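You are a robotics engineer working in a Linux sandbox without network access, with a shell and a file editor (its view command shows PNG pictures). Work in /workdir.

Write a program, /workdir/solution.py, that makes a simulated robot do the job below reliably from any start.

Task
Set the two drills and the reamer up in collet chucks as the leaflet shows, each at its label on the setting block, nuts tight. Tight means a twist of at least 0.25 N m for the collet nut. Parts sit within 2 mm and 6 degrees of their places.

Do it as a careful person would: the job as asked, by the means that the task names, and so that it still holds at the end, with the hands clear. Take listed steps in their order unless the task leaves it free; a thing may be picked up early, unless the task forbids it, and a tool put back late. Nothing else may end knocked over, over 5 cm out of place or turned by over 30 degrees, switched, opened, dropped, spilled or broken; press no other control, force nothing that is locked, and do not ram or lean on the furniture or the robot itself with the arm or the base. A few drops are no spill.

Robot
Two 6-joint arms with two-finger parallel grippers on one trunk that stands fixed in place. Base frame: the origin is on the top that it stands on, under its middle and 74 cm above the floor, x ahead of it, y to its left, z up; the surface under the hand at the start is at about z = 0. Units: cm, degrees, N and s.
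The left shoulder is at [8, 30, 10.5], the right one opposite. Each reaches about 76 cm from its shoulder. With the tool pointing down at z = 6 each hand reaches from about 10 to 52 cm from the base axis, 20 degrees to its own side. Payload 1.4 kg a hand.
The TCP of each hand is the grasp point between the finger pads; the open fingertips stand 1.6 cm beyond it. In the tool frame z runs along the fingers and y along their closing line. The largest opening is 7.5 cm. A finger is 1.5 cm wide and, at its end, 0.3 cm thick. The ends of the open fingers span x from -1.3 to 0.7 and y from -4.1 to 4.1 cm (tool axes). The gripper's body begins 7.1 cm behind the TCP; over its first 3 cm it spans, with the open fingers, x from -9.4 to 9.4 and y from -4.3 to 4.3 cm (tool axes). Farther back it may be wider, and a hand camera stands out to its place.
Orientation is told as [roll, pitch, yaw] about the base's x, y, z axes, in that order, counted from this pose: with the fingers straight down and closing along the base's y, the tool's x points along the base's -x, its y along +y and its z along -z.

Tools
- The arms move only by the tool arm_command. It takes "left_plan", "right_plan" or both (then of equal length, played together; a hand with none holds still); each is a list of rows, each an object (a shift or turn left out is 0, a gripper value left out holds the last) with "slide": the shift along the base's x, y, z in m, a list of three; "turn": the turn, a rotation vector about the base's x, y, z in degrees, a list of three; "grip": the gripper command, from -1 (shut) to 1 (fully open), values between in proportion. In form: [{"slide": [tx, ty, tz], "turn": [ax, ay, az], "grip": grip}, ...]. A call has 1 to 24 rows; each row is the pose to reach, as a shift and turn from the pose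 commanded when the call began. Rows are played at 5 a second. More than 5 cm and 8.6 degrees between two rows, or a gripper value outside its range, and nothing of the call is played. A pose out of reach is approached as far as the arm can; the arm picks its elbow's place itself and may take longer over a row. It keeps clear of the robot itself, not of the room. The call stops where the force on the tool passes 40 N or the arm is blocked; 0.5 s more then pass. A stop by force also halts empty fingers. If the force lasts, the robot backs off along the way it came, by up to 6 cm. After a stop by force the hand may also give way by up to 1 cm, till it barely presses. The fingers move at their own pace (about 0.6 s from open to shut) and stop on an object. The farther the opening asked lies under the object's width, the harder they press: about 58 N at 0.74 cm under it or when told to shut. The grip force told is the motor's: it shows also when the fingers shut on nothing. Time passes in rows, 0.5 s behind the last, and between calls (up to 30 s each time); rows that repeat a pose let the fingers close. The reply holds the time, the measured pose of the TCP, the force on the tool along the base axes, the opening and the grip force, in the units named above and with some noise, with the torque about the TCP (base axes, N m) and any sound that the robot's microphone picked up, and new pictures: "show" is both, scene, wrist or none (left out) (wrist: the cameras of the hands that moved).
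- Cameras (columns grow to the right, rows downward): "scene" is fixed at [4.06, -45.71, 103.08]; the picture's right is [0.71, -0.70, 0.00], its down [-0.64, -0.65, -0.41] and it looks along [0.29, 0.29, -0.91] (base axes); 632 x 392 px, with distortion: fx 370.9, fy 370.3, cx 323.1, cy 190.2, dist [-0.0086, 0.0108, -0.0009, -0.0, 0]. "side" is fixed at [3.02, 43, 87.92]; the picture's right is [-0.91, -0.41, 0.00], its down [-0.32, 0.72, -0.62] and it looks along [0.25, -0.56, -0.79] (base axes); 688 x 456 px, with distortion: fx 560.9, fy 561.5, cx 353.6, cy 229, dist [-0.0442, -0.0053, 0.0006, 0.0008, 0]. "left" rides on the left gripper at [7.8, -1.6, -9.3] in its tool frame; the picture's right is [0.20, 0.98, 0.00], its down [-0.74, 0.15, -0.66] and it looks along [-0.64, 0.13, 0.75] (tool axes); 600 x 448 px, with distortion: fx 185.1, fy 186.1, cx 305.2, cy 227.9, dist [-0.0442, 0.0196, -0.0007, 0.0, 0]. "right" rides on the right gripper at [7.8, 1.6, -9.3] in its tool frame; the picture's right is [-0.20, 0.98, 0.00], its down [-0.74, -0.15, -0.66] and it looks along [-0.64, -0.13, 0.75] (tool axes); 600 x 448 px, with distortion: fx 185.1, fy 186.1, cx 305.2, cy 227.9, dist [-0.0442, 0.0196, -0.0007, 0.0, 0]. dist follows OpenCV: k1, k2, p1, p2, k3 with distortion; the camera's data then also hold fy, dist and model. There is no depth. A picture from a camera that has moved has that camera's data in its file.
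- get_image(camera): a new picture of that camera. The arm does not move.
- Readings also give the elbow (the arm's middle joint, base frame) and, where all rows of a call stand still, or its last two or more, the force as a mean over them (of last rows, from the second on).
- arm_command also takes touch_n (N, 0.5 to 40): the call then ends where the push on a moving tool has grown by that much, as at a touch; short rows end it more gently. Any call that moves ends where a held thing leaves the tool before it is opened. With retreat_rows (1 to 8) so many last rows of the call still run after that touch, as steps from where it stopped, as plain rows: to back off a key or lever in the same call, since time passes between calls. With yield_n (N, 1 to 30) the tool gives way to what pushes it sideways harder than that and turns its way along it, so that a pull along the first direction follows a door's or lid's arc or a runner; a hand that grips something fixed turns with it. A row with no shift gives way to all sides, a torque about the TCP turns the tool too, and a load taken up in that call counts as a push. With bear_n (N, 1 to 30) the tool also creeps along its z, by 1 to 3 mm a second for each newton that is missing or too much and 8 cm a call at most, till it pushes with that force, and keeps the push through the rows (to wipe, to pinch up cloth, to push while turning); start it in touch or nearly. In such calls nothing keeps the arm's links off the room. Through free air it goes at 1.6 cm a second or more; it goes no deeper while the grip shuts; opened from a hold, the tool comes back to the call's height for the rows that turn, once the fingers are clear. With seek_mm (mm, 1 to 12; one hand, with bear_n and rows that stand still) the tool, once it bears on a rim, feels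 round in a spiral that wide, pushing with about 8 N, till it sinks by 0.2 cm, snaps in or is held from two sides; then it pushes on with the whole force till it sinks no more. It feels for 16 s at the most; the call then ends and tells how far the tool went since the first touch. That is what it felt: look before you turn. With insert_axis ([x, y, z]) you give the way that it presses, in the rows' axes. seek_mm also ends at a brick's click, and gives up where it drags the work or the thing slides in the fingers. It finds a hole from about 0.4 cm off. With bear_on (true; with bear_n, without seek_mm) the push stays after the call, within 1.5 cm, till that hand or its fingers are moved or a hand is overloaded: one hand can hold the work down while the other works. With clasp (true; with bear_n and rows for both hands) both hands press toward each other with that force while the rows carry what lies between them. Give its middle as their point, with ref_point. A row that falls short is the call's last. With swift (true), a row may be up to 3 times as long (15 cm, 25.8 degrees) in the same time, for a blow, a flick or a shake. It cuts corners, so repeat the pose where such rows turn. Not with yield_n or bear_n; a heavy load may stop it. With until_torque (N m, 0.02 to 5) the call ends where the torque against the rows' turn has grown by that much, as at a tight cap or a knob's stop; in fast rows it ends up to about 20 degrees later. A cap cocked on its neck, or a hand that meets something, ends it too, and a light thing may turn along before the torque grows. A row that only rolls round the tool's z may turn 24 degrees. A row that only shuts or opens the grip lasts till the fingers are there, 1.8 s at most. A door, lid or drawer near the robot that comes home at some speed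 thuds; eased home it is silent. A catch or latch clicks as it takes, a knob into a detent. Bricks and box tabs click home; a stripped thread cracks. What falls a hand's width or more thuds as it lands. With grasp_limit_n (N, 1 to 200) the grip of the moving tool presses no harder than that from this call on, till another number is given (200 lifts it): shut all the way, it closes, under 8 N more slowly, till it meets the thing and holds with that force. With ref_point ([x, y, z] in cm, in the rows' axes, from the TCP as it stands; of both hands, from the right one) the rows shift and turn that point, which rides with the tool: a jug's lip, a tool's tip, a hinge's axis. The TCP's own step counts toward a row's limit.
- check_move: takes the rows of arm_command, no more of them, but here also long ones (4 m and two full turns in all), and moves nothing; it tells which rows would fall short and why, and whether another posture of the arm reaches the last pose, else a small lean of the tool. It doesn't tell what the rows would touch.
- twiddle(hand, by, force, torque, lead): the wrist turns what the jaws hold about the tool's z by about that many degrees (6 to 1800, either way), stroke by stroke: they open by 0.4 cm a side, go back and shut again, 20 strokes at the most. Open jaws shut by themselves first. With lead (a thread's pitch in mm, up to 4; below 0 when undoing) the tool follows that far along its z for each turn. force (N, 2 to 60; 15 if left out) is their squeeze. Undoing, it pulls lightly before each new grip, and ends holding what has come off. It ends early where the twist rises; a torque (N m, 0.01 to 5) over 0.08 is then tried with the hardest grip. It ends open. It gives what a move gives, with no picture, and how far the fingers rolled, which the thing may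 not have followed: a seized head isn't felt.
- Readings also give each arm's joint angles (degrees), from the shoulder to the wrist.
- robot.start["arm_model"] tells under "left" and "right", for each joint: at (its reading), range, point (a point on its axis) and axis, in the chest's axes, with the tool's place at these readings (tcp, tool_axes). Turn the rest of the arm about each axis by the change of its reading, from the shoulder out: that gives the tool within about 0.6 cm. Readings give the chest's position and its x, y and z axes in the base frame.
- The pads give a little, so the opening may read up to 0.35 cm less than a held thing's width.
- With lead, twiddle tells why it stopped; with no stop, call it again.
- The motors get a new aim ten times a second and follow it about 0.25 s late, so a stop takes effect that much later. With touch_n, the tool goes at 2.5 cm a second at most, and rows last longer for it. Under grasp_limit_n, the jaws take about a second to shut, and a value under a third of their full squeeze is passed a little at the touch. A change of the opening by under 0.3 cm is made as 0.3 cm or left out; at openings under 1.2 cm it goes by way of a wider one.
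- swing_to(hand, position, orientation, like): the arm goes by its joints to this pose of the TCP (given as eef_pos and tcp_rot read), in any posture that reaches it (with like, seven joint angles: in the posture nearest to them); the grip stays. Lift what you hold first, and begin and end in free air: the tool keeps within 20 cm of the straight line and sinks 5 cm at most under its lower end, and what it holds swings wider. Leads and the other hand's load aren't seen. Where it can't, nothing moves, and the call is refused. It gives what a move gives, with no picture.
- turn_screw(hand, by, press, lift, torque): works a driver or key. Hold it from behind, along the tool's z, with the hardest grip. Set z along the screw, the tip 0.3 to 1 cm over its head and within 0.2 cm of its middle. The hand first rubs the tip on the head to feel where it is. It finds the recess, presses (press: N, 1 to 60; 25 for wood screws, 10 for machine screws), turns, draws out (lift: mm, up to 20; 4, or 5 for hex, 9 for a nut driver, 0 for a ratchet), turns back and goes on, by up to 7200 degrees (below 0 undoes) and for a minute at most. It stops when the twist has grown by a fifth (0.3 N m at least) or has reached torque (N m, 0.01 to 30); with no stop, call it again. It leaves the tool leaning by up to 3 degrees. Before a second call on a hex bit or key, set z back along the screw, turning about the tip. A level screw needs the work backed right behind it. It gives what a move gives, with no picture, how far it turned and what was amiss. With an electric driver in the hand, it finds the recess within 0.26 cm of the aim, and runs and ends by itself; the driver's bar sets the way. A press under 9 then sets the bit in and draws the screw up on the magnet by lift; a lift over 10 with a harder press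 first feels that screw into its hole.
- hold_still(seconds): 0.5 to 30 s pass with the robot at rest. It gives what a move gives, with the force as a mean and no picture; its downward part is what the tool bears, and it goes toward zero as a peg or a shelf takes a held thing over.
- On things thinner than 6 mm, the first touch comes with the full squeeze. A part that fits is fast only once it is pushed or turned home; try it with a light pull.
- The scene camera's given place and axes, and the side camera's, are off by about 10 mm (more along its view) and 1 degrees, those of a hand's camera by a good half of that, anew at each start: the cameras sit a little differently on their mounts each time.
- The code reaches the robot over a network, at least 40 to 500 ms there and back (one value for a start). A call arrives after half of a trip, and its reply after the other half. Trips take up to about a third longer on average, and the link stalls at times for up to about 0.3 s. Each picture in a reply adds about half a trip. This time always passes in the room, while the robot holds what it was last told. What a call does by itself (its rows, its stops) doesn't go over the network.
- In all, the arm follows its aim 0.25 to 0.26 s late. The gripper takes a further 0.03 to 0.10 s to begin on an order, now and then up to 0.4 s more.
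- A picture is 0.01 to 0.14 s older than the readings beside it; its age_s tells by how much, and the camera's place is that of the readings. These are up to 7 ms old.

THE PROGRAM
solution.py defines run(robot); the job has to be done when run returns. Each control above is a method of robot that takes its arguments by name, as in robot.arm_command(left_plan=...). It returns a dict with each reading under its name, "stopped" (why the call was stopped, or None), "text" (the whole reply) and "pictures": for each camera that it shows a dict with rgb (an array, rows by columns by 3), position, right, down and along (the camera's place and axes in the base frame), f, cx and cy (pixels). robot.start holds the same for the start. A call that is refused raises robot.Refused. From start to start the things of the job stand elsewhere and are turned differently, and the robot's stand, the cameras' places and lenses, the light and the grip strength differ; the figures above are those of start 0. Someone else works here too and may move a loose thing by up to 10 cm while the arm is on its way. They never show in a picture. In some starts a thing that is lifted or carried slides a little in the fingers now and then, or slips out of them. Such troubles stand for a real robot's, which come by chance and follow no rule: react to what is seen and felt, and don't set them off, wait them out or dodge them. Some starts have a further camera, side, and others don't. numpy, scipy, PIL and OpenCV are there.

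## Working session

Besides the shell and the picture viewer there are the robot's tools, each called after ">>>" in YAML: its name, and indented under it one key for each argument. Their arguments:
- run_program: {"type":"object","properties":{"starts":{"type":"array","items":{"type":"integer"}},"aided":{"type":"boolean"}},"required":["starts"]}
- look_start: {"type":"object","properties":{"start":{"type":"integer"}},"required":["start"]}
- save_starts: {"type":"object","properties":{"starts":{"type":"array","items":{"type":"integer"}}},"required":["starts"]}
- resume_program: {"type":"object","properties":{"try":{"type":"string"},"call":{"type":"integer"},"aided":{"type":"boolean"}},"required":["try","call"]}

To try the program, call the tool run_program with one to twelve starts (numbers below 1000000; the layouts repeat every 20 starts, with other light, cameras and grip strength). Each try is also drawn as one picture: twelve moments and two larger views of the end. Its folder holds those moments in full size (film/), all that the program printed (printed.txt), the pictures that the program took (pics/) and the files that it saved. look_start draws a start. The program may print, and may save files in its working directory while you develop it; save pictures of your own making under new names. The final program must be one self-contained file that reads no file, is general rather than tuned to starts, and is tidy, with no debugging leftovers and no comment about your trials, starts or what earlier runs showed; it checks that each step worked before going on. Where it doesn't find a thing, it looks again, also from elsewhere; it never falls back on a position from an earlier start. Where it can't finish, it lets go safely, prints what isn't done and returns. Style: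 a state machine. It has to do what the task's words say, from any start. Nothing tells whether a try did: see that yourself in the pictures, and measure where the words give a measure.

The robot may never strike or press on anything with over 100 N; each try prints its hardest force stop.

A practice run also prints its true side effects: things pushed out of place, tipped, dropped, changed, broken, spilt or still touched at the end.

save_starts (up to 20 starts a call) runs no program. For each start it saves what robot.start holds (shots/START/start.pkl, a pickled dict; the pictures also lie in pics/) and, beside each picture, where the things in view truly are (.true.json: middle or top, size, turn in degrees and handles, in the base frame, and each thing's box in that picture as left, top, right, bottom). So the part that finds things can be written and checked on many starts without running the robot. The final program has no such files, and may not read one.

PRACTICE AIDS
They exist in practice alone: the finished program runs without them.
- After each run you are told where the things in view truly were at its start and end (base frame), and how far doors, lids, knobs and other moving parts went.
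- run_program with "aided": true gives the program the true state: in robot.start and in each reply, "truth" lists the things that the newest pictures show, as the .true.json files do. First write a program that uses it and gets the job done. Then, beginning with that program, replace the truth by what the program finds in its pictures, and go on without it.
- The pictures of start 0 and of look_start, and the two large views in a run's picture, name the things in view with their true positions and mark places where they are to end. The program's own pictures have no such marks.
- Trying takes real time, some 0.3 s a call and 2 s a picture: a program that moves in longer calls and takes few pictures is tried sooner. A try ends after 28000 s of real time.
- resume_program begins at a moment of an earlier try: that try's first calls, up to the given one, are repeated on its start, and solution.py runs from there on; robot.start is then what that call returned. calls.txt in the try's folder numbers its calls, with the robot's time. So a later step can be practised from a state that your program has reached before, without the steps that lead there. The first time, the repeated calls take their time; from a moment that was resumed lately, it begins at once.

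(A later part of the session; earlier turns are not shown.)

```bash
cd /workdir && cat src/75_scout.py src/45_search.py
```

```text
# ---------------------------------------------------------------- finding things in the pictures

def within_reach(places):
    return places[np.min([np.linalg.norm(places - foot(side), axis=1) for side in SIDES.values()], 0) < 64]


def detail(image):
    """How much each pixel stands out from its surroundings."""
    return np.linalg.norm(image - cv2.GaussianBlur(image, (0, 0), 6), axis=2)


def blotches(details):
    return cv2.GaussianBlur(np.clip(details - 0.1, 0, 0.3), (0, 0), 3)


STANDING_TOOL = 0.48    # the support from which a tool is taken to stand in a known hole
BENCH = within_reach(grid((2, 68), (-92, 70), 0.6))
WIDE_BENCH = grid((14, 74), (-68, 68), 1.2)
FIXTURES = {LEAFLET: 'leaflet', TOOL_STAND: 'tool stand', CHUCK_STAND: 'chuck stand'}


class Scout:
    """One search: the pictures taken for it, the places that hint at a part, and those looked at in vain."""

    def __init__(self, chart, lost_at=None):
        self.chart, self.cell, self.lost_at = chart, chart.cell, lost_at
        self.views, self.hints, self.refuted = [], [], []
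        self.overview = self.change = None
        self.places = within_reach(grid((4, 64), (-86, 62), 2))
        self.coverage = np.zeros(len(self.places))
        self.looks = 0

    @property
    def lenience(self):
        """How far a rating may fall short; it grows as the search goes on."""
        return 0.015 * np.clip(self.looks + len(self.refuted) - 4, 0, 10)

    def handy(self, places):
        """Which places are worth searching; their ring widens with every look."""
        return self.chart.handy(places, 53 + 2 * self.looks) if self.chart.block else True

    def fresh(self, places):
        """Which of these have not been looked at in vain."""
        refuted = [apart(places, place) > 3 for place, margin in self.refuted if margin <= -self.lenience]
        return np.all([self.handy(places), *refuted], 0)

    def hinted(self, place):
        return any(apart(hint, place) < 5 for hint in self.hints)

    def add(self, view):
        self.views = [*self.views[:9], *self.views[9:][-5:], self.chart.bearings(view)]
        told = Sight(self.cell, view).read(self.places + Z, np.zeros((1, 3)), np.array([RED]))[:, 0, 1]
        self.coverage += told ** 3

    def uncovered(self, view):
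        """The pixels of a picture that show neither an arm nor a known part."""
        others = [thing for thing in self.cell.things if thing not in self.chart.parts]
        return 1 - view.spread(self.cell.hidden(view.camera, view.ends(), others), 7)

    def compare(self, view):
        """Take hints from what has changed in the fixed camera's picture since all was last in order."""
        if view.bench_share < 0.15:
            return
        self.add(view)
        self.overview = view
        if not self.chart.overviews:
            return
        earlier, free = self.chart.overviews[0]
        free = free * self.uncovered(view)
        change = np.log((view.blurred(0.9) + 8) / (earlier.blurred(0.9) + 8)) * free[..., None]
        self.change = np.dstack([cv2.dilate(np.linalg.norm(change, axis=2), np.ones((3, 3))), free])
        self.review(view, np.linalg.norm(change, axis=2) > 0.3)
        change = blotches(np.minimum(detail(change), 1.5 * detail(np.log(view.blurred(0.9) + 8))) * free)
        spots = BENCH + np.outer(self.chart.ground(BENCH) + 1, Z)
        strength = view.values(change, spots) * self.handy(spots)
        while strength.max() > 0.012 and len(self.hints) < 5:
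            self.hints.append(spots[strength.argmax()])
            strength[apart(spots, self.hints[-1]) < 6] = 0

    def review(self, view, changed):
        """Forget a stand that has been moved, and what stood in it."""
        for stand in self.chart.stands:
            if view.values(changed.astype(np.float32), stand.pose @ stand.shape.skin[:, :3]).mean() > 0.25:
                for part in self.chart.loose:
                    if stand.shape.solids[-1].distance(stand.pose.local(part.pose.p)) < 0.5:
                        self.chart.forget(part)
                self.chart.forget(stand)
                self.lost_at = None

    def novelty(self, part):
        """A change in the fixed camera's picture speaks for a part's place; none, against one that has been carried."""
        if self.change is None:
            return 0.0
        points, camera = part.pose @ part.shape.cloud, self.overview.camera
        change, free = self.overview.values(self.change, points).T
        free *= self.overview.frames(camera.pose.local(points))
        free *= ~self.cell.behind_things(camera.pose.p, points + 0.2 * Z, [part])
        share = (free * np.clip(change / 0.25, 0, 1)).sum() / (free.sum() + 1e-6)
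        return np.interp(share, (0.45, 0.9), (-0.25 if part.hold else 0, 0.1)) * min(4 * free.mean(), 1)

    def conclude(self):
        for view in self.cell.recall([self.overview]) if self.overview and not self.chart.missing else ():
            self.chart.overviews.append((view, self.uncovered(view)))

    def sights(self, views):
        return [Sight(self.cell, view) for view in self.cell.recall(views)]

    def remeasure(self):
        for view in self.cell.recall(self.views):
            self.chart.bearings(view)

    def next_spot(self):
        """The part of the bench most worth a further look."""
        self.looks += 1
        centre, reach = (self.lost_at, 12) if self.lost_at is not None else (vec(28, -10, 0), 40)
        want = np.exp(-1.5 * self.coverage - apart(self.places, centre) / reach)
        want *= (self.chart.ground(self.places) < 1) & self.handy(self.places)
        gaps = apart(self.places[:, None], self.places)
        best = (np.exp(-(gaps / 8) ** 2) @ want * np.sqrt(want)).argmax()
        self.coverage += 0.5 * np.exp(-(gaps[best] / 6) ** 2)
        return self.places[best]

    def find_fixtures(self):
        cell, fixed = self.cell, self.chart.fixed
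        if BLOCK not in fixed:
            found = [(*best, view) for view in cell.recall(self.views)
                     for best in search([Sight(cell, view)], BLOCK, BENCH)]
            score, pose, view = max(found, key=lambda item: item[0], default=(0, None, None))
            if score < 0.45:
                return
            fixed[BLOCK] = cell.add('block', BLOCK, pose, spread_of((1.5, 1.5, 0.02), (0.02, 0.02, 3)))
            self.views.insert(0, self.views.pop(self.views.index(view)))
            self.remeasure()
        known = len(fixed)
        for shape, name in FIXTURES.items():
            for score, pose in search(self.sights(self.views), shape, WIDE_BENCH) if shape not in fixed else ():
                if score > 0.4:
                    fixed[shape] = cell.add(name, shape, pose, spread_of((0.8, 0.8, 0.02), (0.02, 0.02, 3)))
                if score > 0.4 and shape is LEAFLET:
                    cell.add('wall', WALL, Pose(pose @ vec(0, 9.65, 0), fixed[BLOCK].pose.R), np.zeros(6))
        if len(fixed) > known:
            self.remeasure()

    def find_tools(self):
        """Tell the tools in their stand apart by their colours."""
        parts = [part for part in self.chart.missing if part.shape in TOOLS]
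        holes = [hole.place for hole in self.chart.vacant(self.chart.holes(TOOLS[0]))]
        if parts and holes and self.lost_at is None:
            sights = self.sights(self.views)
            scores = np.array([likeness(sights, part.shape, np.eye(3), np.array(holes)) for part in parts])
            for i, j in zip(*linear_sum_assignment(-scores)):
                self.chart.admit(parts[i], Pose(holes[j]))

    def oddity(self, places):
        """The place that stands out most from the bare bench in the fixed camera's picture, and by how much."""
        spots = places + 1.5 * Z
        for view in self.cell.recall([self.overview]):
            free = 1 - view.spread(self.cell.hidden(view.camera, view.ends()), 9)
            odd = blotches(detail(np.log(view.blurred(0.9) + 8)) * free)
            at, *around = (view.values(odd, spots + way) for way in (0, *ring(6.5, 0, 16)[:, :3]))
        strength = 5 * (at - np.max(around, 0))
        return strength.max(), spots[strength.argmax()]

    def find_parts(self):
        """Enter the parts that plainly stand upright. Gives the likeliest place for another, or None."""
        self.find_tools()
        places, leads = BENCH[self.fresh(BENCH)], []
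        for kind in dict.fromkeys(part.kind for part in self.chart.missing):
            parts = [part for part in self.chart.missing if part.kind is kind]
            for score, pose in search(self.sights(self.views), kind.shape, places, len(parts) + 2):
                if parts and score > kind.least and pose.axis[2] > 0.99 and self.lost_at is None \
                        and kind not in TOOL_KINDS:
                    self.chart.admit(parts.pop(), pose)
                elif parts:
                    leads.append((min(score / kind.least, 1.5), pose @ kind.shape.centre))
        least = np.clip(0.35 + 0.15 * (len(self.refuted) - self.looks), 0.25, 0.9)
        leads += [self.oddity(places)] if self.overview else []
        leads = [lead for lead in leads if lead[0] > least]
        leads += [(0.3, hint) for hint in self.hints]
        if self.lost_at is not None:
            below = self.lost_at * (1, 1, 0)
            leads.append((0.7, below + Z * (self.chart.ground(below[None])[0] + 1)))
            leads = [(worth + 1.2 * self.hinted(place) - apart(below, place) / 40, place) for worth, place in leads]
        leads = [lead for lead in leads if self.chart.missing and self.fresh(lead[1])]
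        return max(leads, key=lambda lead: lead[0])[1] if leads else None

    def resting(self, shape, place):
        """For each way that a shape can be turned, the places near a spot where it would stay so."""
        ground = self.chart.ground(grid((-12, 12), (-12, 12), 0.25) + place).reshape(97, 97)
        props = cv2.dilate(ground, np.ones((5, 5)))
        shifts = grid((-3.6, 3.6), (-3.6, 3.6), 0.3)
        points = np.vstack([shape.corners, shape.cloud[::len(shape.cloud) // 80 + 1]]) - shape.centre
        turns = [about(Z, yaw) @ rest.pose.R for rest in RESTS[shape]
                 for yaw in range(0, rest.yaws.stop, max(rest.yaws.step // 2, 1))]
        ways = [way for way in sphere(1500) if 0 < way[2] < 0.9] if shape in TOOLS else sphere(300)
        for i, R in enumerate(turns + [turning(Z, way) for way in ways if ground[16:-16, 16:-16].any()]):
            cloud, places = points @ R.T, place * (1, 1, 0) + shifts - R @ shape.centre
            cells = tuple(np.rint((shifts[:, None, :2] + cloud[:, :2] + 12) / 0.25).astype(int).T[::-1])
            needed, level, under = ground[cells].T - cloud[:, 2], -cloud[:, 2].min(), props[cells].T
            if i < len(turns):
                yield R, places[(needed > level + 0.3).mean(1) < 0.2] + level * Z
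            touching = needed.max(1)[:, None] + cloud[:, 2] - under < 0.12
            borne = (touching @ (cloud @ ring(1, 0, 8)[:, :3].T > -0.35)).all(1) & (touching * under).any(1)
            yield R, (places + np.outer(needed.max(1), Z))[borne]

    def guesses(self, sights, part, place):
        """The likeliest poses of a part near a place: at rest on something, propped up, or in a hole."""
        shape, found, chosen = part.shape, [], []
        for R, places in self.resting(shape, place):
            if len(places):
                scores = agreement(sights, shape, R, places)
                pose = Pose(places[scores.argmax()], R)
                found.append((scores.max() + 0.1 * self.chart.at_rest(shape, pose), pose))
        for _, pose in sorted(found, key=lambda item: -item[0]):
            alike = [other for other in chosen if abs(other.axis[2] - pose.axis[2]) < 0.2]
            if len(chosen) < 7 and len(alike) < 3 and all(angle(pose.axis, other.axis) > 14 for other in alike):
                chosen.append(pose)
        berths = self.chart.vacant(self.chart.berths(part.kind), part)
        return chosen + [Pose(berth.place) for berth in berths if apart(berth.place, place) < 5]

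    def fit(self, part, guess, views):
        self.chart.admit(part, guess)
        for view in self.cell.recall(views):
            self.cell.measure(view, part, 0.2)

    def rating(self, part, guess, views, sights):
        """By how much a part, fitted to all the views from a guess, passes for being there."""
        with self.cell.kalman.supposing():
            self.fit(part, guess, views)
            fits = [fit for view in self.cell.recall(views) if (fit := self.cell.align(view, part)[0])]
            support = sum(fit.support * fit.length for fit in fits) / (sum(fit.length for fit in fits) + 40)
            rating = support + agreement(sights, part.shape, part.pose.R, part.pose.p[None])[0] / 2 + self.novelty(part)
            needed = STANDING_TOOL if part.shape in TOOLS and part.carrier else part.kind.sure
        self.chart.forget(part)
        return rating + 0.08 * self.chart.at_rest(part.shape, guess) - needed

    def examine(self, place, views):
        """Which missing part the views show best near a place: its rating, the part and its rough pose."""
        sights = self.sights(views)
        parts = {part.kind: part for part in self.chart.missing}.values()
        guesses = [(part, pose @ spin) for part in parts
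                   for pose in self.guesses(sights, part, place) for spin in part.spins]
        rated = [(self.rating(*guess, views, sights), *guess) for guess in guesses]
        return max(rated, key=lambda item: item[0], default=(-1, None, None))

    def accept(self, part, guess, views):
        self.fit(part, guess, views)
        for view in self.cell.recall(views):
            self.chart.read_ends(view, part)
        self.hints = [hint for hint in self.hints if apart(hint, part.centre) > 6]
        self.chart.seated(part)


# ---------------------------------------------------------------- searching pictures for things

@dataclass
class Rest:
    """A way of lying on the bench, and a spot on the thing that gives it away."""
    pose: Pose
    yaws: range
    anchor: np.ndarray
    tint: int
    spot: float
    most: int
    handicap: float = 0.0    # where many other things look alike


ON_SIDE = about(X, 90)
RESTS = {BLOCK: [Rest(Pose(), range(0, 360, 4), vec(-3.02, -3.94, BLOCK_TOP), BLUE, 0.35, 30)],
         CHUCK_STAND: [Rest(Pose(), range(0, 180, 9), vec(0, 0, 4.6), LIGHT, 2.8, 500)],
         TOOL_STAND: [Rest(Pose(), range(0, 360, 12), vec(0, 0, 2.5), LIGHT, 4.0, 400)],
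         LEAFLET: [Rest(Pose(), range(-150, -20, 6), vec(0, -8.2, 3), LIGHT, 1.0, 900)],
         NUT: [Rest(Pose(), range(1), vec(0, 0, 2.4), DARK, 1.4, 1000),
               Rest(Pose(2.03 * Z, ON_SIDE), range(0, 360, 30), vec(0, 0, 1.2), DARK, 0.9, 300),
               Rest(Pose(NUT_HEIGHT * Z, about(X, 180)), range(1), vec(0, 0, 0), DARK, 1.7, 300)],
         CHUCK: [Rest(Pose(0.3 * Z), range(0, 180, 60), vec(0, 0, 5), DARK, 1.9, 500),
                 Rest(Pose(2.3 * Z, ON_SIDE), range(0, 360, 24), vec(0, 0, 4.8), DARK, 1.0, 400),
                 Rest(Pose(0.85 * Z, about(X, 70)), range(0, 360, 24), vec(0, 0, 4.8), DARK, 1.0, 150),
                 Rest(Pose(9 * Z, about(X, 180)), range(0, 180, 60), vec(0, 0, 4), DARK, 1.7, 200)]}
RESTS.update({collet: [Rest(Pose(0.1 * Z), range(1), vec(0, 0, 3.5), colour, 0.8, 200),
                       Rest(Pose(0.87 * Z, about(X, 81.5)), range(0, 360, 20), vec(0, 0, 3.0), colour, 0.4, 60),
                       Rest(Pose(3.5 * Z, about(X, 180)), range(1), vec(0, 0, 0), LIGHT, 0.7, 100, 0.2)]
              for collet, colour in zip(COLLETS, COLOURS)})
RESTS.update({tool: [Rest(Pose(radius * Z, ON_SIDE), range(0, 180, 6), vec(0, 0, 5), tint, 0.15, 400),
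                     Rest(Pose(), range(1), vec(0, 0, 5), tint, 0.15, 400)]
              for tool, radius, tint in zip(TOOLS, TOOL_RADII, (YELLOW, DARK, SOLID))})
BOXES = (BLOCK, CHUCK_STAND, TOOL_STAND)


def nearest_rest(shape, R):
    return min(RESTS[shape], key=lambda rest: abs(rest.pose.axis[2] - R[2, 2]))


class Sight:
    """A picture prepared for searching: known things and the arms tell nothing, plain boxes are background."""

    def __init__(self, cell, view, but=()):
        self.view, self.pose = view, view.camera.pose
        eye, ends = self.pose.p, view.ends()
        things = [thing for thing in cell.things if thing not in but]
        boxes = [thing for thing in things if thing.shape in BOXES]
        shares, masked = np.ones(len(ends)), cell.hidden(view.camera, ends, [*but, *boxes])
        for thing in things:
            for solid in thing.shape.solids if thing in boxes else ():
                shares = np.minimum(shares, solid.entry(thing.pose.local(eye), thing.pose.local(ends), 0))
            for solid in thing.shape.marks:
                masked |= solid.hides(thing.pose.local(eye), thing.pose.local(ends), 0.1)
        on_box = view.spread(shares < 1, 3)
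        maps = view.tint_maps(on_box)
        told = np.repeat(1 - view.spread(masked, 5)[None], len(maps), 0)
        told[:, [0, -1]] = told[:, :, [0, -1]] = 0
        maps[CLEAR] += on_box * (-maps[DARK] - maps[CLEAR])
        told[[SOLID, SHINY, LIGHT]] *= 1 - on_box
        heights = view.spread((1 - shares) * eye[2], 3)
        told[CLEAR] *= cv2.morphologyEx(heights, cv2.MORPH_GRADIENT, np.ones((3, 3))) < 0.02
        heights = np.broadcast_to(np.minimum(heights / 10, 1), told.shape)
        self.atlas = (np.stack([maps * told, told, heights], -1) * 127 + 127.5).astype(np.uint8)
        self.atlas = self.atlas.reshape(-1, *self.atlas.shape[2:])

    def shows(self, points):
        return self.view.frames(self.pose.local(points), -40)

    def pixels(self, places, offsets):
        points = self.pose.local(places).astype(np.float32)[:, None] + (offsets @ self.pose.R).astype(np.float32)
        return np.clip(self.view.pixels(points), 0, self.view.size - 1)

    def read(self, places, offsets, tints):
        """Agreement with the tints, and how much is told, at the offsets from each place."""
        uv = self.pixels(places, offsets)
        uv[..., 1] += tints * self.view.size[1]
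        values = sample(self.atlas, uv) / np.float32(127) - 1
        sharpness = np.minimum(self.view.focal[0] / np.linalg.norm(places - self.pose.p, axis=1) / 5, 1) ** 2
        in_front = np.maximum(places[:, 2:] + offsets[:, 2], 0) > values[..., 2] * 10 - 0.7
        return values[..., :2] * (sharpness[:, None] * in_front)[..., None]


def likeness(sights, shape, R, places):
    """From -1 to 1: how well the colours of a shape, turned by R, fit the pictures at each of the places."""
    tints = shape.skin[:, 6]
    shine = np.where(tints == SHINY, np.clip(2 * shape.skin[:, 3:6] @ R[2], 0, 1), 1)
    groups = np.c_[tints != CLEAR, tints == CLEAR, tints == nearest_rest(shape, R).tint] * shine[:, None]
    sums = np.zeros((len(places), 2, 3))
    for sight in sights:
        near = sight.shows(places + R @ shape.centre)
        if near.any():
            ways = (sight.pose.p - places[near]) @ R - shape.centre
            weight = shape.shown[(ways @ SIGHT_LINES.T).argmax(1)]
            values = sight.read(places[near], shape.skin[:, :3] @ R.T, tints) * weight[..., None]
            sums[near] += values.transpose(0, 2, 1) @ groups / (weight @ groups + 0.1)[:, None]
    body, around, telltale = (sums[:, 0] / (sums[:, 1] + 0.25)).T
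    return body - 0.4 * np.maximum(body - around, 0) - 0.6 * np.maximum(body - telltale, 0)


def crispness(sight, shape, R, places):
    """How well the outline of a shape, turned by R, lies on a picture's edges at each of some places close together."""
    middle = places.mean(0)[None]
    eye = (sight.pose.p - middle[0]) @ R
    edges = shape.outline(eye)
    edges = edges[~np.any([solid.hides(eye, edges[:, :3], -0.07) for solid in shape.solids], 0)]
    offsets = edges[:, :3] @ R.T
    along = (sight.pixels(middle, offsets + 0.1 * edges[:, 3:6] @ R.T) - sight.pixels(middle, offsets))[0]
    normals = along[:, ::-1] * (-1.8, 1.8) / (np.linalg.norm(along, axis=1, keepdims=True) + 1e-6)
    uv, image = sight.pixels(places, offsets), sight.view.blurred(1.2)
    step = contrast(sample(image, uv + normals) - sample(image, uv - normals), edges[:, 6:])
    told = sight.read(places, offsets, np.full(len(edges), CLEAR))[..., 1]
    return ((step / (step + 10) - 0.3) * told).sum(1) / (len(edges) + 1)


def agreement(sights, shape, R, places):
    edges = np.mean([crispness(sight, shape, R, places) for sight in sights], 0)
    return 2 * edges + likeness(sights, shape, R, places) / 2


def fluting(cell, view, tool):
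    """Evidence that a tool's flutes are at the end where they are believed to be: the shank looks as the middle."""
    pose, camera = tool.pose, view.camera
    across = unit(cross(Z, pose.local(camera.pose.p))) * tool.shape.corners[:, 0].max()
    along, aside = np.meshgrid(np.linspace(0, TOOL_LENGTH, 106), np.linspace(-0.75, 0.75, 7))
    points = pose @ (np.outer(along, Z) + np.outer(aside, across))
    seen = (view.frames(camera.pose.local(points)) & ~cell.hidden(camera, points, [tool])).reshape(7, -1).all(0)
    ends = np.flatnonzero((seen & seen[::-1])[10:31]) + 10
    if len(ends) < 8 or not seen[47:59].all():
        return 0.0
    strip = np.log(view.values(view.image, points).sum(-1) + 30).reshape(7, -1)
    grooves = np.diff(cv2.GaussianBlur(strip, (9, 1), 2), 2, axis=0)
    twists = strip - cv2.GaussianBlur(strip, (21, 1), 5)
    return sum(weight * np.log((np.abs(odd[:, -1 - ends]).mean() + 0.004) / (np.abs(odd[:, ends]).mean() + 0.004))
               for weight, odd in ((1, grooves - grooves[:, 47:59].mean(1, keepdims=True)), (0.5, twists)))


def knurling(cell, view, nut):
    """Evidence that a nut's mouth is at the end where it is believed to be: the knurl lies at that end."""
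    pose, camera = nut.pose, view.camera
    facing = bearing(pose.local(camera.pose.p))
    points = pose @ np.vstack([ring(2.03, z, 60, span=(facing - 50, facing + 50))[:, :3]
                               for z in (0.35, 0.55, 0.75, 1.75, 1.95, 2.15)])
    seen = (view.frames(camera.pose.local(points)) & ~cell.hidden(camera, points, [nut])).reshape(6, -1).all(0)
    if seen.sum() < 30 or not 35 < angle(pose.axis, camera.pose.p - nut.centre) < 145:
        return 0.0
    bands = np.log(view.values(view.image, points).sum(-1) + 30).reshape(2, 3, -1).mean(1)
    low, high = np.abs(bands - cv2.GaussianBlur(bands, (15, 1), 3))[:, seen].mean(1) + 0.004
    return np.log(low / high)


def drawn(view, tool, mouth):
    """Whether a lifted tool is out of its hole: its colour ends before the hole's mouth."""
    colours = np.log(view.values(view.image, np.linspace(tool.pose @ Z, mouth, 30)) + 80)
    return np.linalg.norm(colours - colours[0], axis=1).max() > 0.27


def patches(sights, places, radius, tint):
    """From -1 to 1: how well a level ring at each of the places shows one tint."""
    sums = np.zeros((len(places), 2))
    for sight in sights:
        near = sight.shows(places)
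        if near.any():
            sums[near] += sight.read(places[near], ring(radius, 0, 8)[:, :3], np.full(8, tint)).mean(1)
    return (sums[:, 0] - 0.1) / (sums[:, 1] + 0.1)


def polish(sights, shape, pose, turn):
    """Climb to the best place and heading nearby."""
    for scale in (0.6, 0.3, 0.15):
        shifts, best = grid((-1, 1), (-1, 1), 1) * scale, (-2, pose)
        for degrees in (0, -turn * scale, turn * scale) if turn else (0,):
            turned = pose.turned(about(Z, degrees), pose @ shape.centre)
            scores = likeness(sights, shape, turned.R, turned.p + shifts)
            if scores.max() > best[0]:
                best = scores.max(), turned.shifted(shifts[scores.argmax()])
        score, pose = best
    return score, pose


def search(sights, shape, places, count=1):
    """The likeliest poses of a shape resting at any of the places on the bench, with their scores."""
    found = []
    for rest in RESTS[shape]:
        anchors = places + Z * (rest.pose @ rest.anchor)[2]
        scores = patches(sights, anchors, rest.spot, rest.tint)
        anchors, scores = anchors[scores > -0.8], scores[scores > -0.8]
        if not len(anchors):
            continue
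        if shape.reach < 8:
            scores -= np.maximum(patches(sights, anchors, 4.5, rest.tint) + 0.3, 0)
        anchors = anchors[np.argsort(-scores)[:rest.most]]
        turns = [about(Z, yaw) @ rest.pose.R for yaw in rest.yaws]
        scores = np.array([likeness(sights, shape, R, anchors - R @ rest.anchor) for R in turns])
        best, scores = scores.argmax(0), scores.max(0)
        for _ in range(2 * count + 2):
            i = scores.argmax()
            if scores[i] < 0.05:
                break
            pose = Pose(anchors[i] - turns[best[i]] @ rest.anchor, turns[best[i]])
            score, pose = polish(sights, shape, pose, rest.yaws.step if len(turns) > 1 else 0)
            found.append((score - rest.handicap, pose))
            scores[np.linalg.norm(anchors - anchors[i], axis=1) < 0.3 * shape.reach + 0.8] = -1
    chosen = []
    for score, pose in sorted(found, key=lambda item: -item[0]):
        if all(norm((pose @ shape.centre - other @ shape.centre)[:2]) > 3.9 for _, other in chosen):
            chosen.append((score, pose))
    return chosen[:count]
```

```bash
cd /workdir && cat dev/mos.py dev/brief.sh dev/rp.py dev/replay.py; W=200 dev/brief.sh 033_start311 75 112
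```

```text
import sys,pickle,cv2,numpy as np,glob
class Lazy(dict):
    def __init__(s,p,f): dict.__init__(s,p); s.f=f
    def __missing__(s,k):
        if k=='rgb': return cv2.imread(s.f)[:,:,::-1].copy()
        raise KeyError(k)
def load(run):
    d=(glob.glob(f'/workdir/runs/{run}') or glob.glob(f'/workdir/runs/{run}*'))[0]
    L=pickle.load(open(glob.glob(d+'/**/log.pkl',recursive=True)[0],'rb'))
    files={c:sorted(glob.glob(d+'/pics/*_%s.png'%c),key=lambda f:int(f.split('/')[-1].split('_')[0])) for c in ('left','right','scene','side')}
    for n,k,o in L[::-1]:
        for c,p in list((o.get('pictures') or {}).items()):
            if 'png' in p: p['rgb']=cv2.imdecode(p.pop('png'),1)
            elif files[c]: o['pictures'][c]=Lazy(p,files[c].pop())
    return L
def pics(log):
    return {(i,c):p for i,(n,k,o) in enumerate(log) for c,p in (o.get('pictures') or {}).items()}
def sheet(ims,cols,out):
    h=max(i.shape[0] for i in ims); w=max(i.shape[1] for i in ims)
    ims=[cv2.copyMakeBorder(i,0,h-i.shape[0],0,w-i.shape[1],0) for i in ims]
    while len(ims)%cols: ims.append(ims[0]*0)
    cv2.imwrite(out,np.vstack([np.hstack(ims[i:i+cols]) for i in range(0,len(ims),cols)]))
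if __name__=='__main__':
    P=pics(load(sys.argv[1])); cols=int(sys.argv[2]); k=float(sys.argv[3]); ims=[]
    for a in sys.argv[4:]:
        f=a.split(':'); i=int(f[0].rstrip('lrsd')); cam={'l':'left','r':'right','s':'scene','d':'side'}.get(f[0][-1])
        p=[v for (j,c),v in P.items() if j==i and (cam is None or c==cam)][0]
        im=p['rgb'][:,:,::-1].copy()
        if len(f)>1: x0,y0,x1,y1=map(int,f[1].split(',')); im=im[y0:y1,x0:x1]
        kk=float(f[2]) if len(f)>2 else k
        im=cv2.resize(im,None,fx=kk,fy=kk,interpolation=cv2.INTER_CUBIC if kk>1 else cv2.INTER_AREA); cv2.putText(im,f[0],(3,18),0,0.6,(0,255,255),2); ims.append(im)
    sheet(ims,cols,'/workdir/v/o.png')
#!/bin/bash
# brief.sh RUN [from to] : compact notes
awk -v a=${2:-0} -v b=${3:-99999} '{n=substr($1,2,length($1)-2)+0} n>=a&&n<=b' /workdir/runs/$1/notes.txt | grep -v '^\[[0-9]*\]     [a-z]' | sed -e 's/  */ /g' -e 's/true-est/T/' -e 's/\[ /[/g' -e 's/ \]/]/g' -e 's/stopped in row/row/' -e 's/ cpu=[0-9]*$//' | cut -c1-${W:-150}
# rp.py RUN call steps : replay some steps with notes
exec(open('/workdir/dev/replay.py').read())
exec(open('/workdir/dev/job.py').read())
def again(run,call,steps):
    job,rp=at(run,call); BASE[0]=call
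    try:
        for i in range(steps): note('==',job.state.name); job.step()
    except Stop as e: print('stop',e)
    return job
if __name__=='__main__':
    for a in sys.argv[1:]:
        r,c,n=a.split(':'); print(r); again(r,int(c),int(n))
# offline replay of a logged run from a checkpoint
exec(open('/workdir/dev/lib.py').read())
os.makedirs('/tmp/rp',exist_ok=True); os.chdir('/tmp/rp')
exec(open('/workdir/dev/rec.py').read())
_out=sys.stdout
class Stop(Exception): pass
class Replay:
    class Refused(Exception): pass
    def __init__(s,run,call): s.L=load(run); s.i=call; s.start=s.L[call][2]; s.until=10**9
    def __getattr__(s,name):
        def call(**kw):
            s.i+=1
            if s.i>s.until or s.i>=len(s.L): raise Stop()
            n,k,o=s.L[s.i]
            if n!=name: raise Stop('diverged at %d: %s vs %s'%(s.i,name,n))
            return o
        return call
def at(run,call):
    LOG.clear(); rp=Replay(run,call); r=Rec(rp)
    job=restore(r,run,call); job.robot=job.cell.robot=r; job.cell.take(r.start); return job,rp
def cks(run): return sorted(int(os.path.basename(f)[:-4]) for f in glob.glob('/workdir/runs/%s/ck/*.pkl'%run))
def seen(run,call):
    """job at the last checkpoint before the call, with the arms and picture of that call (no measurements)"""
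    job,rp=at(run,max(c for c in cks(run) if c<call))
    for i in range(rp.i+1,call+1):
        if 'time' in rp.L[i][2] or rp.L[i][2].get('pictures'): job.cell.take(dict(rp.L[i][2],pictures=rp.L[i][2].get('pictures') if i==call else None)); LOG.append(rp.L[i])
    return job
def out(ims,cols): sheet(ims,cols,'/workdir/v/o.png')
[75] track l chuck [42.3 20.41 5.1] yaw -85.5 tilt 0.5 T [0.2 0.09 0.] yaw -86.0 tilt 0 sup 0.67 len 408 off 1.1
[75] resemblance chuck 0.52
[76] play p [42.15 20.37 8.51] w 5.28 F [-0.93 0.1 0.12] T [0. 0.01 0.01]
[77] grip p [42.15 20.39 8.54] w 3.15 F [0.25 -0.45 0.57] T [-0.02 0.12 -0.01]
[77] == LIFT t=222
[78] track l chuck [41.81 20.53 10.17] yaw -86.2 tilt 2.9 T [0.09 0.07 0.03] yaw -86.0 tilt 1 sup 0.66 len 403 off 2.3
[78] == CARRY t=224
[79] !drop chuck [41.79 14.38 11.72] 2 14
[81] !! carry: the chuck has slipped out of the fingers
[81] == RECOVER t=229
[86] hints [array([43.4 , 14.8 , 5.56]), array([47.6, 10. , 1.]), array([19.4, 9.4, 1.]), array([41.6 , 8.8 , 5.56])]
[86] == SEARCH t=240
[86] == INSPECT t=240
[87] peer [19.7 12.85 4.5] from [12.47 17.32 22.77]
[90] peer [19.7 12.85 4.5] from [15.9 0.19 20.59]
[90] examine [19.7 12.85 4.5] 2 -1.09 chuck [23. 15.85 2.38] tilt 70
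[90] == SEARCH t=257
[90] == INSPECT t=257
[94] peer [20. 9.4 1.5] from [20.38 17.8 23.77]
[98] peer [20. 9.4 1.5] from [8.42 1.62 21.55]
[98] examine [20. 9.4 1.5] 2 -1.06 chuck [23.6 11.5 2.38] tilt 70
[98] == SEARCH t=294
[98] == INSPECT t=294
[101] peer [41.6 8.8 5.56] from [29.32 12.15 21.04]
[104] peer [41.6 8.8 5.56] from [31.81 -4.85 17.57]
[104] examine [41.6 8.8 5.56] 2 -0.72 chuck [38. 7.3 2.38] tilt 70
[104] == SEARCH t=329
[104] == INSPECT t=329
[108] peer [47.6 10. 1.] from [43.42 27.91 16.08]
[112] peer [47.6 10. 1.] from [42.94 -8.13 16.6]
[112] examine [47.6 10. 1.] 2 -0.59 chuck [44. 13. 6.72] tilt 70
[112] == SEARCH t=374
[112] == INSPECT t=374
```

```bash
cd /workdir && python3 dev/mos.py 033_start311 3 0.9 87 90 94 98 86 && W=200 dev/brief.sh 033_start311 185 215
```

```text
[185] peer [22.85 41.35 4.8] from [28. 34.66 22.96]
[185] examine [22.85 41.35 4.8] 2 -0.85 chuck [22.25 44.35 2.38] tilt 70
[185] == SEARCH t=925
[187] peer [10. -22. 0.] from [12.45 -2.28 17.78]
[187] == SEARCH t=945
[188] peer [52. -6. 0.] from [32.98 -0.33 17.69]
[188] == SEARCH t=952
[191] peer [54. -22. 0.] from [35.57 -13.66 18.29]
[191] == SEARCH t=969
[191] == CHOOSE t=969
[191] !! choose: no chuck has been found
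[191] == RECOVER t=969
[192] grip p [46.5 -19.16 13.9] w 7.49 F [-1.01 -0.6 -0.25] T [0. 0. 0.]
[195] hints [array([20. , 7.6, 1.]), array([27.8, 17.8, 1.]), array([23. , 2.2, 1.]), array([21.2, 13.6, 1.])]
[195] == SEARCH t=980
[195] == INSPECT t=980
[196] peer [20.6 7.6 1.5] from [12.19 6.6 23.76]
[199] peer [20.6 7.6 1.5] from [26.4 -5.38 21.51]
[199] examine [20.6 7.6 1.5] 2 0.48 chuck [21.5 7.9 2.1] tilt 90
[199] accept chuck [21.4 8.02 1.99] yaw 12.8 tilt 90.9 T [0.4 -0.12 0.11] yaw 13.0 tilt 90 0.0
[199] == SEARCH t=998
[199] == CHOOSE t=998
[199] plan left chuck [21.4 8.02 1.99] yaw 12.8 tilt 90.9 T [0.4 -0.12 0.11] yaw 13.0 tilt 90 -> None pitch 75 tilt 22
[199] == APPROACH t=998
[203] track l chuck [21.46 8. 1.97] yaw 13.1 tilt 90.8 T [0.34 -0.1 0.13] yaw 13.0 tilt 90 sup 0.62 len 351 off 1.9
[203] resemblance chuck 0.58
[203] == GRASP t=1022
[204] track l chuck [21.41 7.91 2.06] yaw 13.6 tilt 90.2 T [0.39 -0.01 0.04] yaw 13.0 tilt 90 sup 0.59 len 359 off 1.5
[204] resemblance chuck 0.53
[205] play p [22.07 4.79 2.66] w 5.28 F [0.28 -2.86 3.84] T [-0.06 0.12 0.05]
[206] grip p [22.05 4.9 2.6] w 3.15 F [-0.14 -1.48 2.07] T [0.05 0.03 0.]
[206] == LIFT t=1028
[207] track l chuck [21.78 7.04 3.25] yaw 12.0 tilt 80.2 T [0.42 -0.04 -0.05] yaw 12.0 tilt 79 sup 0.60 len 323 off 2.7
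[207] == CARRY t=1029
[209] watch [-22.09 -10.83 11.07]
[211] track l chuck [29.58 -7.04 9.31] yaw 15.9 tilt 7.1 T [0.52 -0.26 -0.01] yaw 17.0 tilt 2 sup 0.53 len 311 off 1.3
[211] track r chuck [29.71 -7.31 9.43] yaw 20.6 tilt 1.8 T [0.39 0.01 -0.13] yaw 17.0 tilt 2 sup 0.61 len 152 off 1.7
[211] == INSERT t=1039
[213] track l chuck [30.44 -9.46 9.96] yaw 16.1 tilt 1.0 T [0.46 0.06 -0.06] yaw 11.0 tilt 1 NOFIT
[213] track l chuck [30.56 -9.77 9.83] yaw 19.0 tilt 7.1 T [0.34 0.37 0.07] yaw 11.0 tilt 1 sup 0.57 len 308 off 2.2
[213] track r chuck [30.42 -9.5 9.94] yaw 18.8 tilt 2.2 T [0.48 0.1 -0.04] yaw 11.0 tilt 1 sup 0.63 len 182 off 5.3
[215] load [0.09 3.67 0.23] F [0.09 -0.39 -3.52] w 3.11
```

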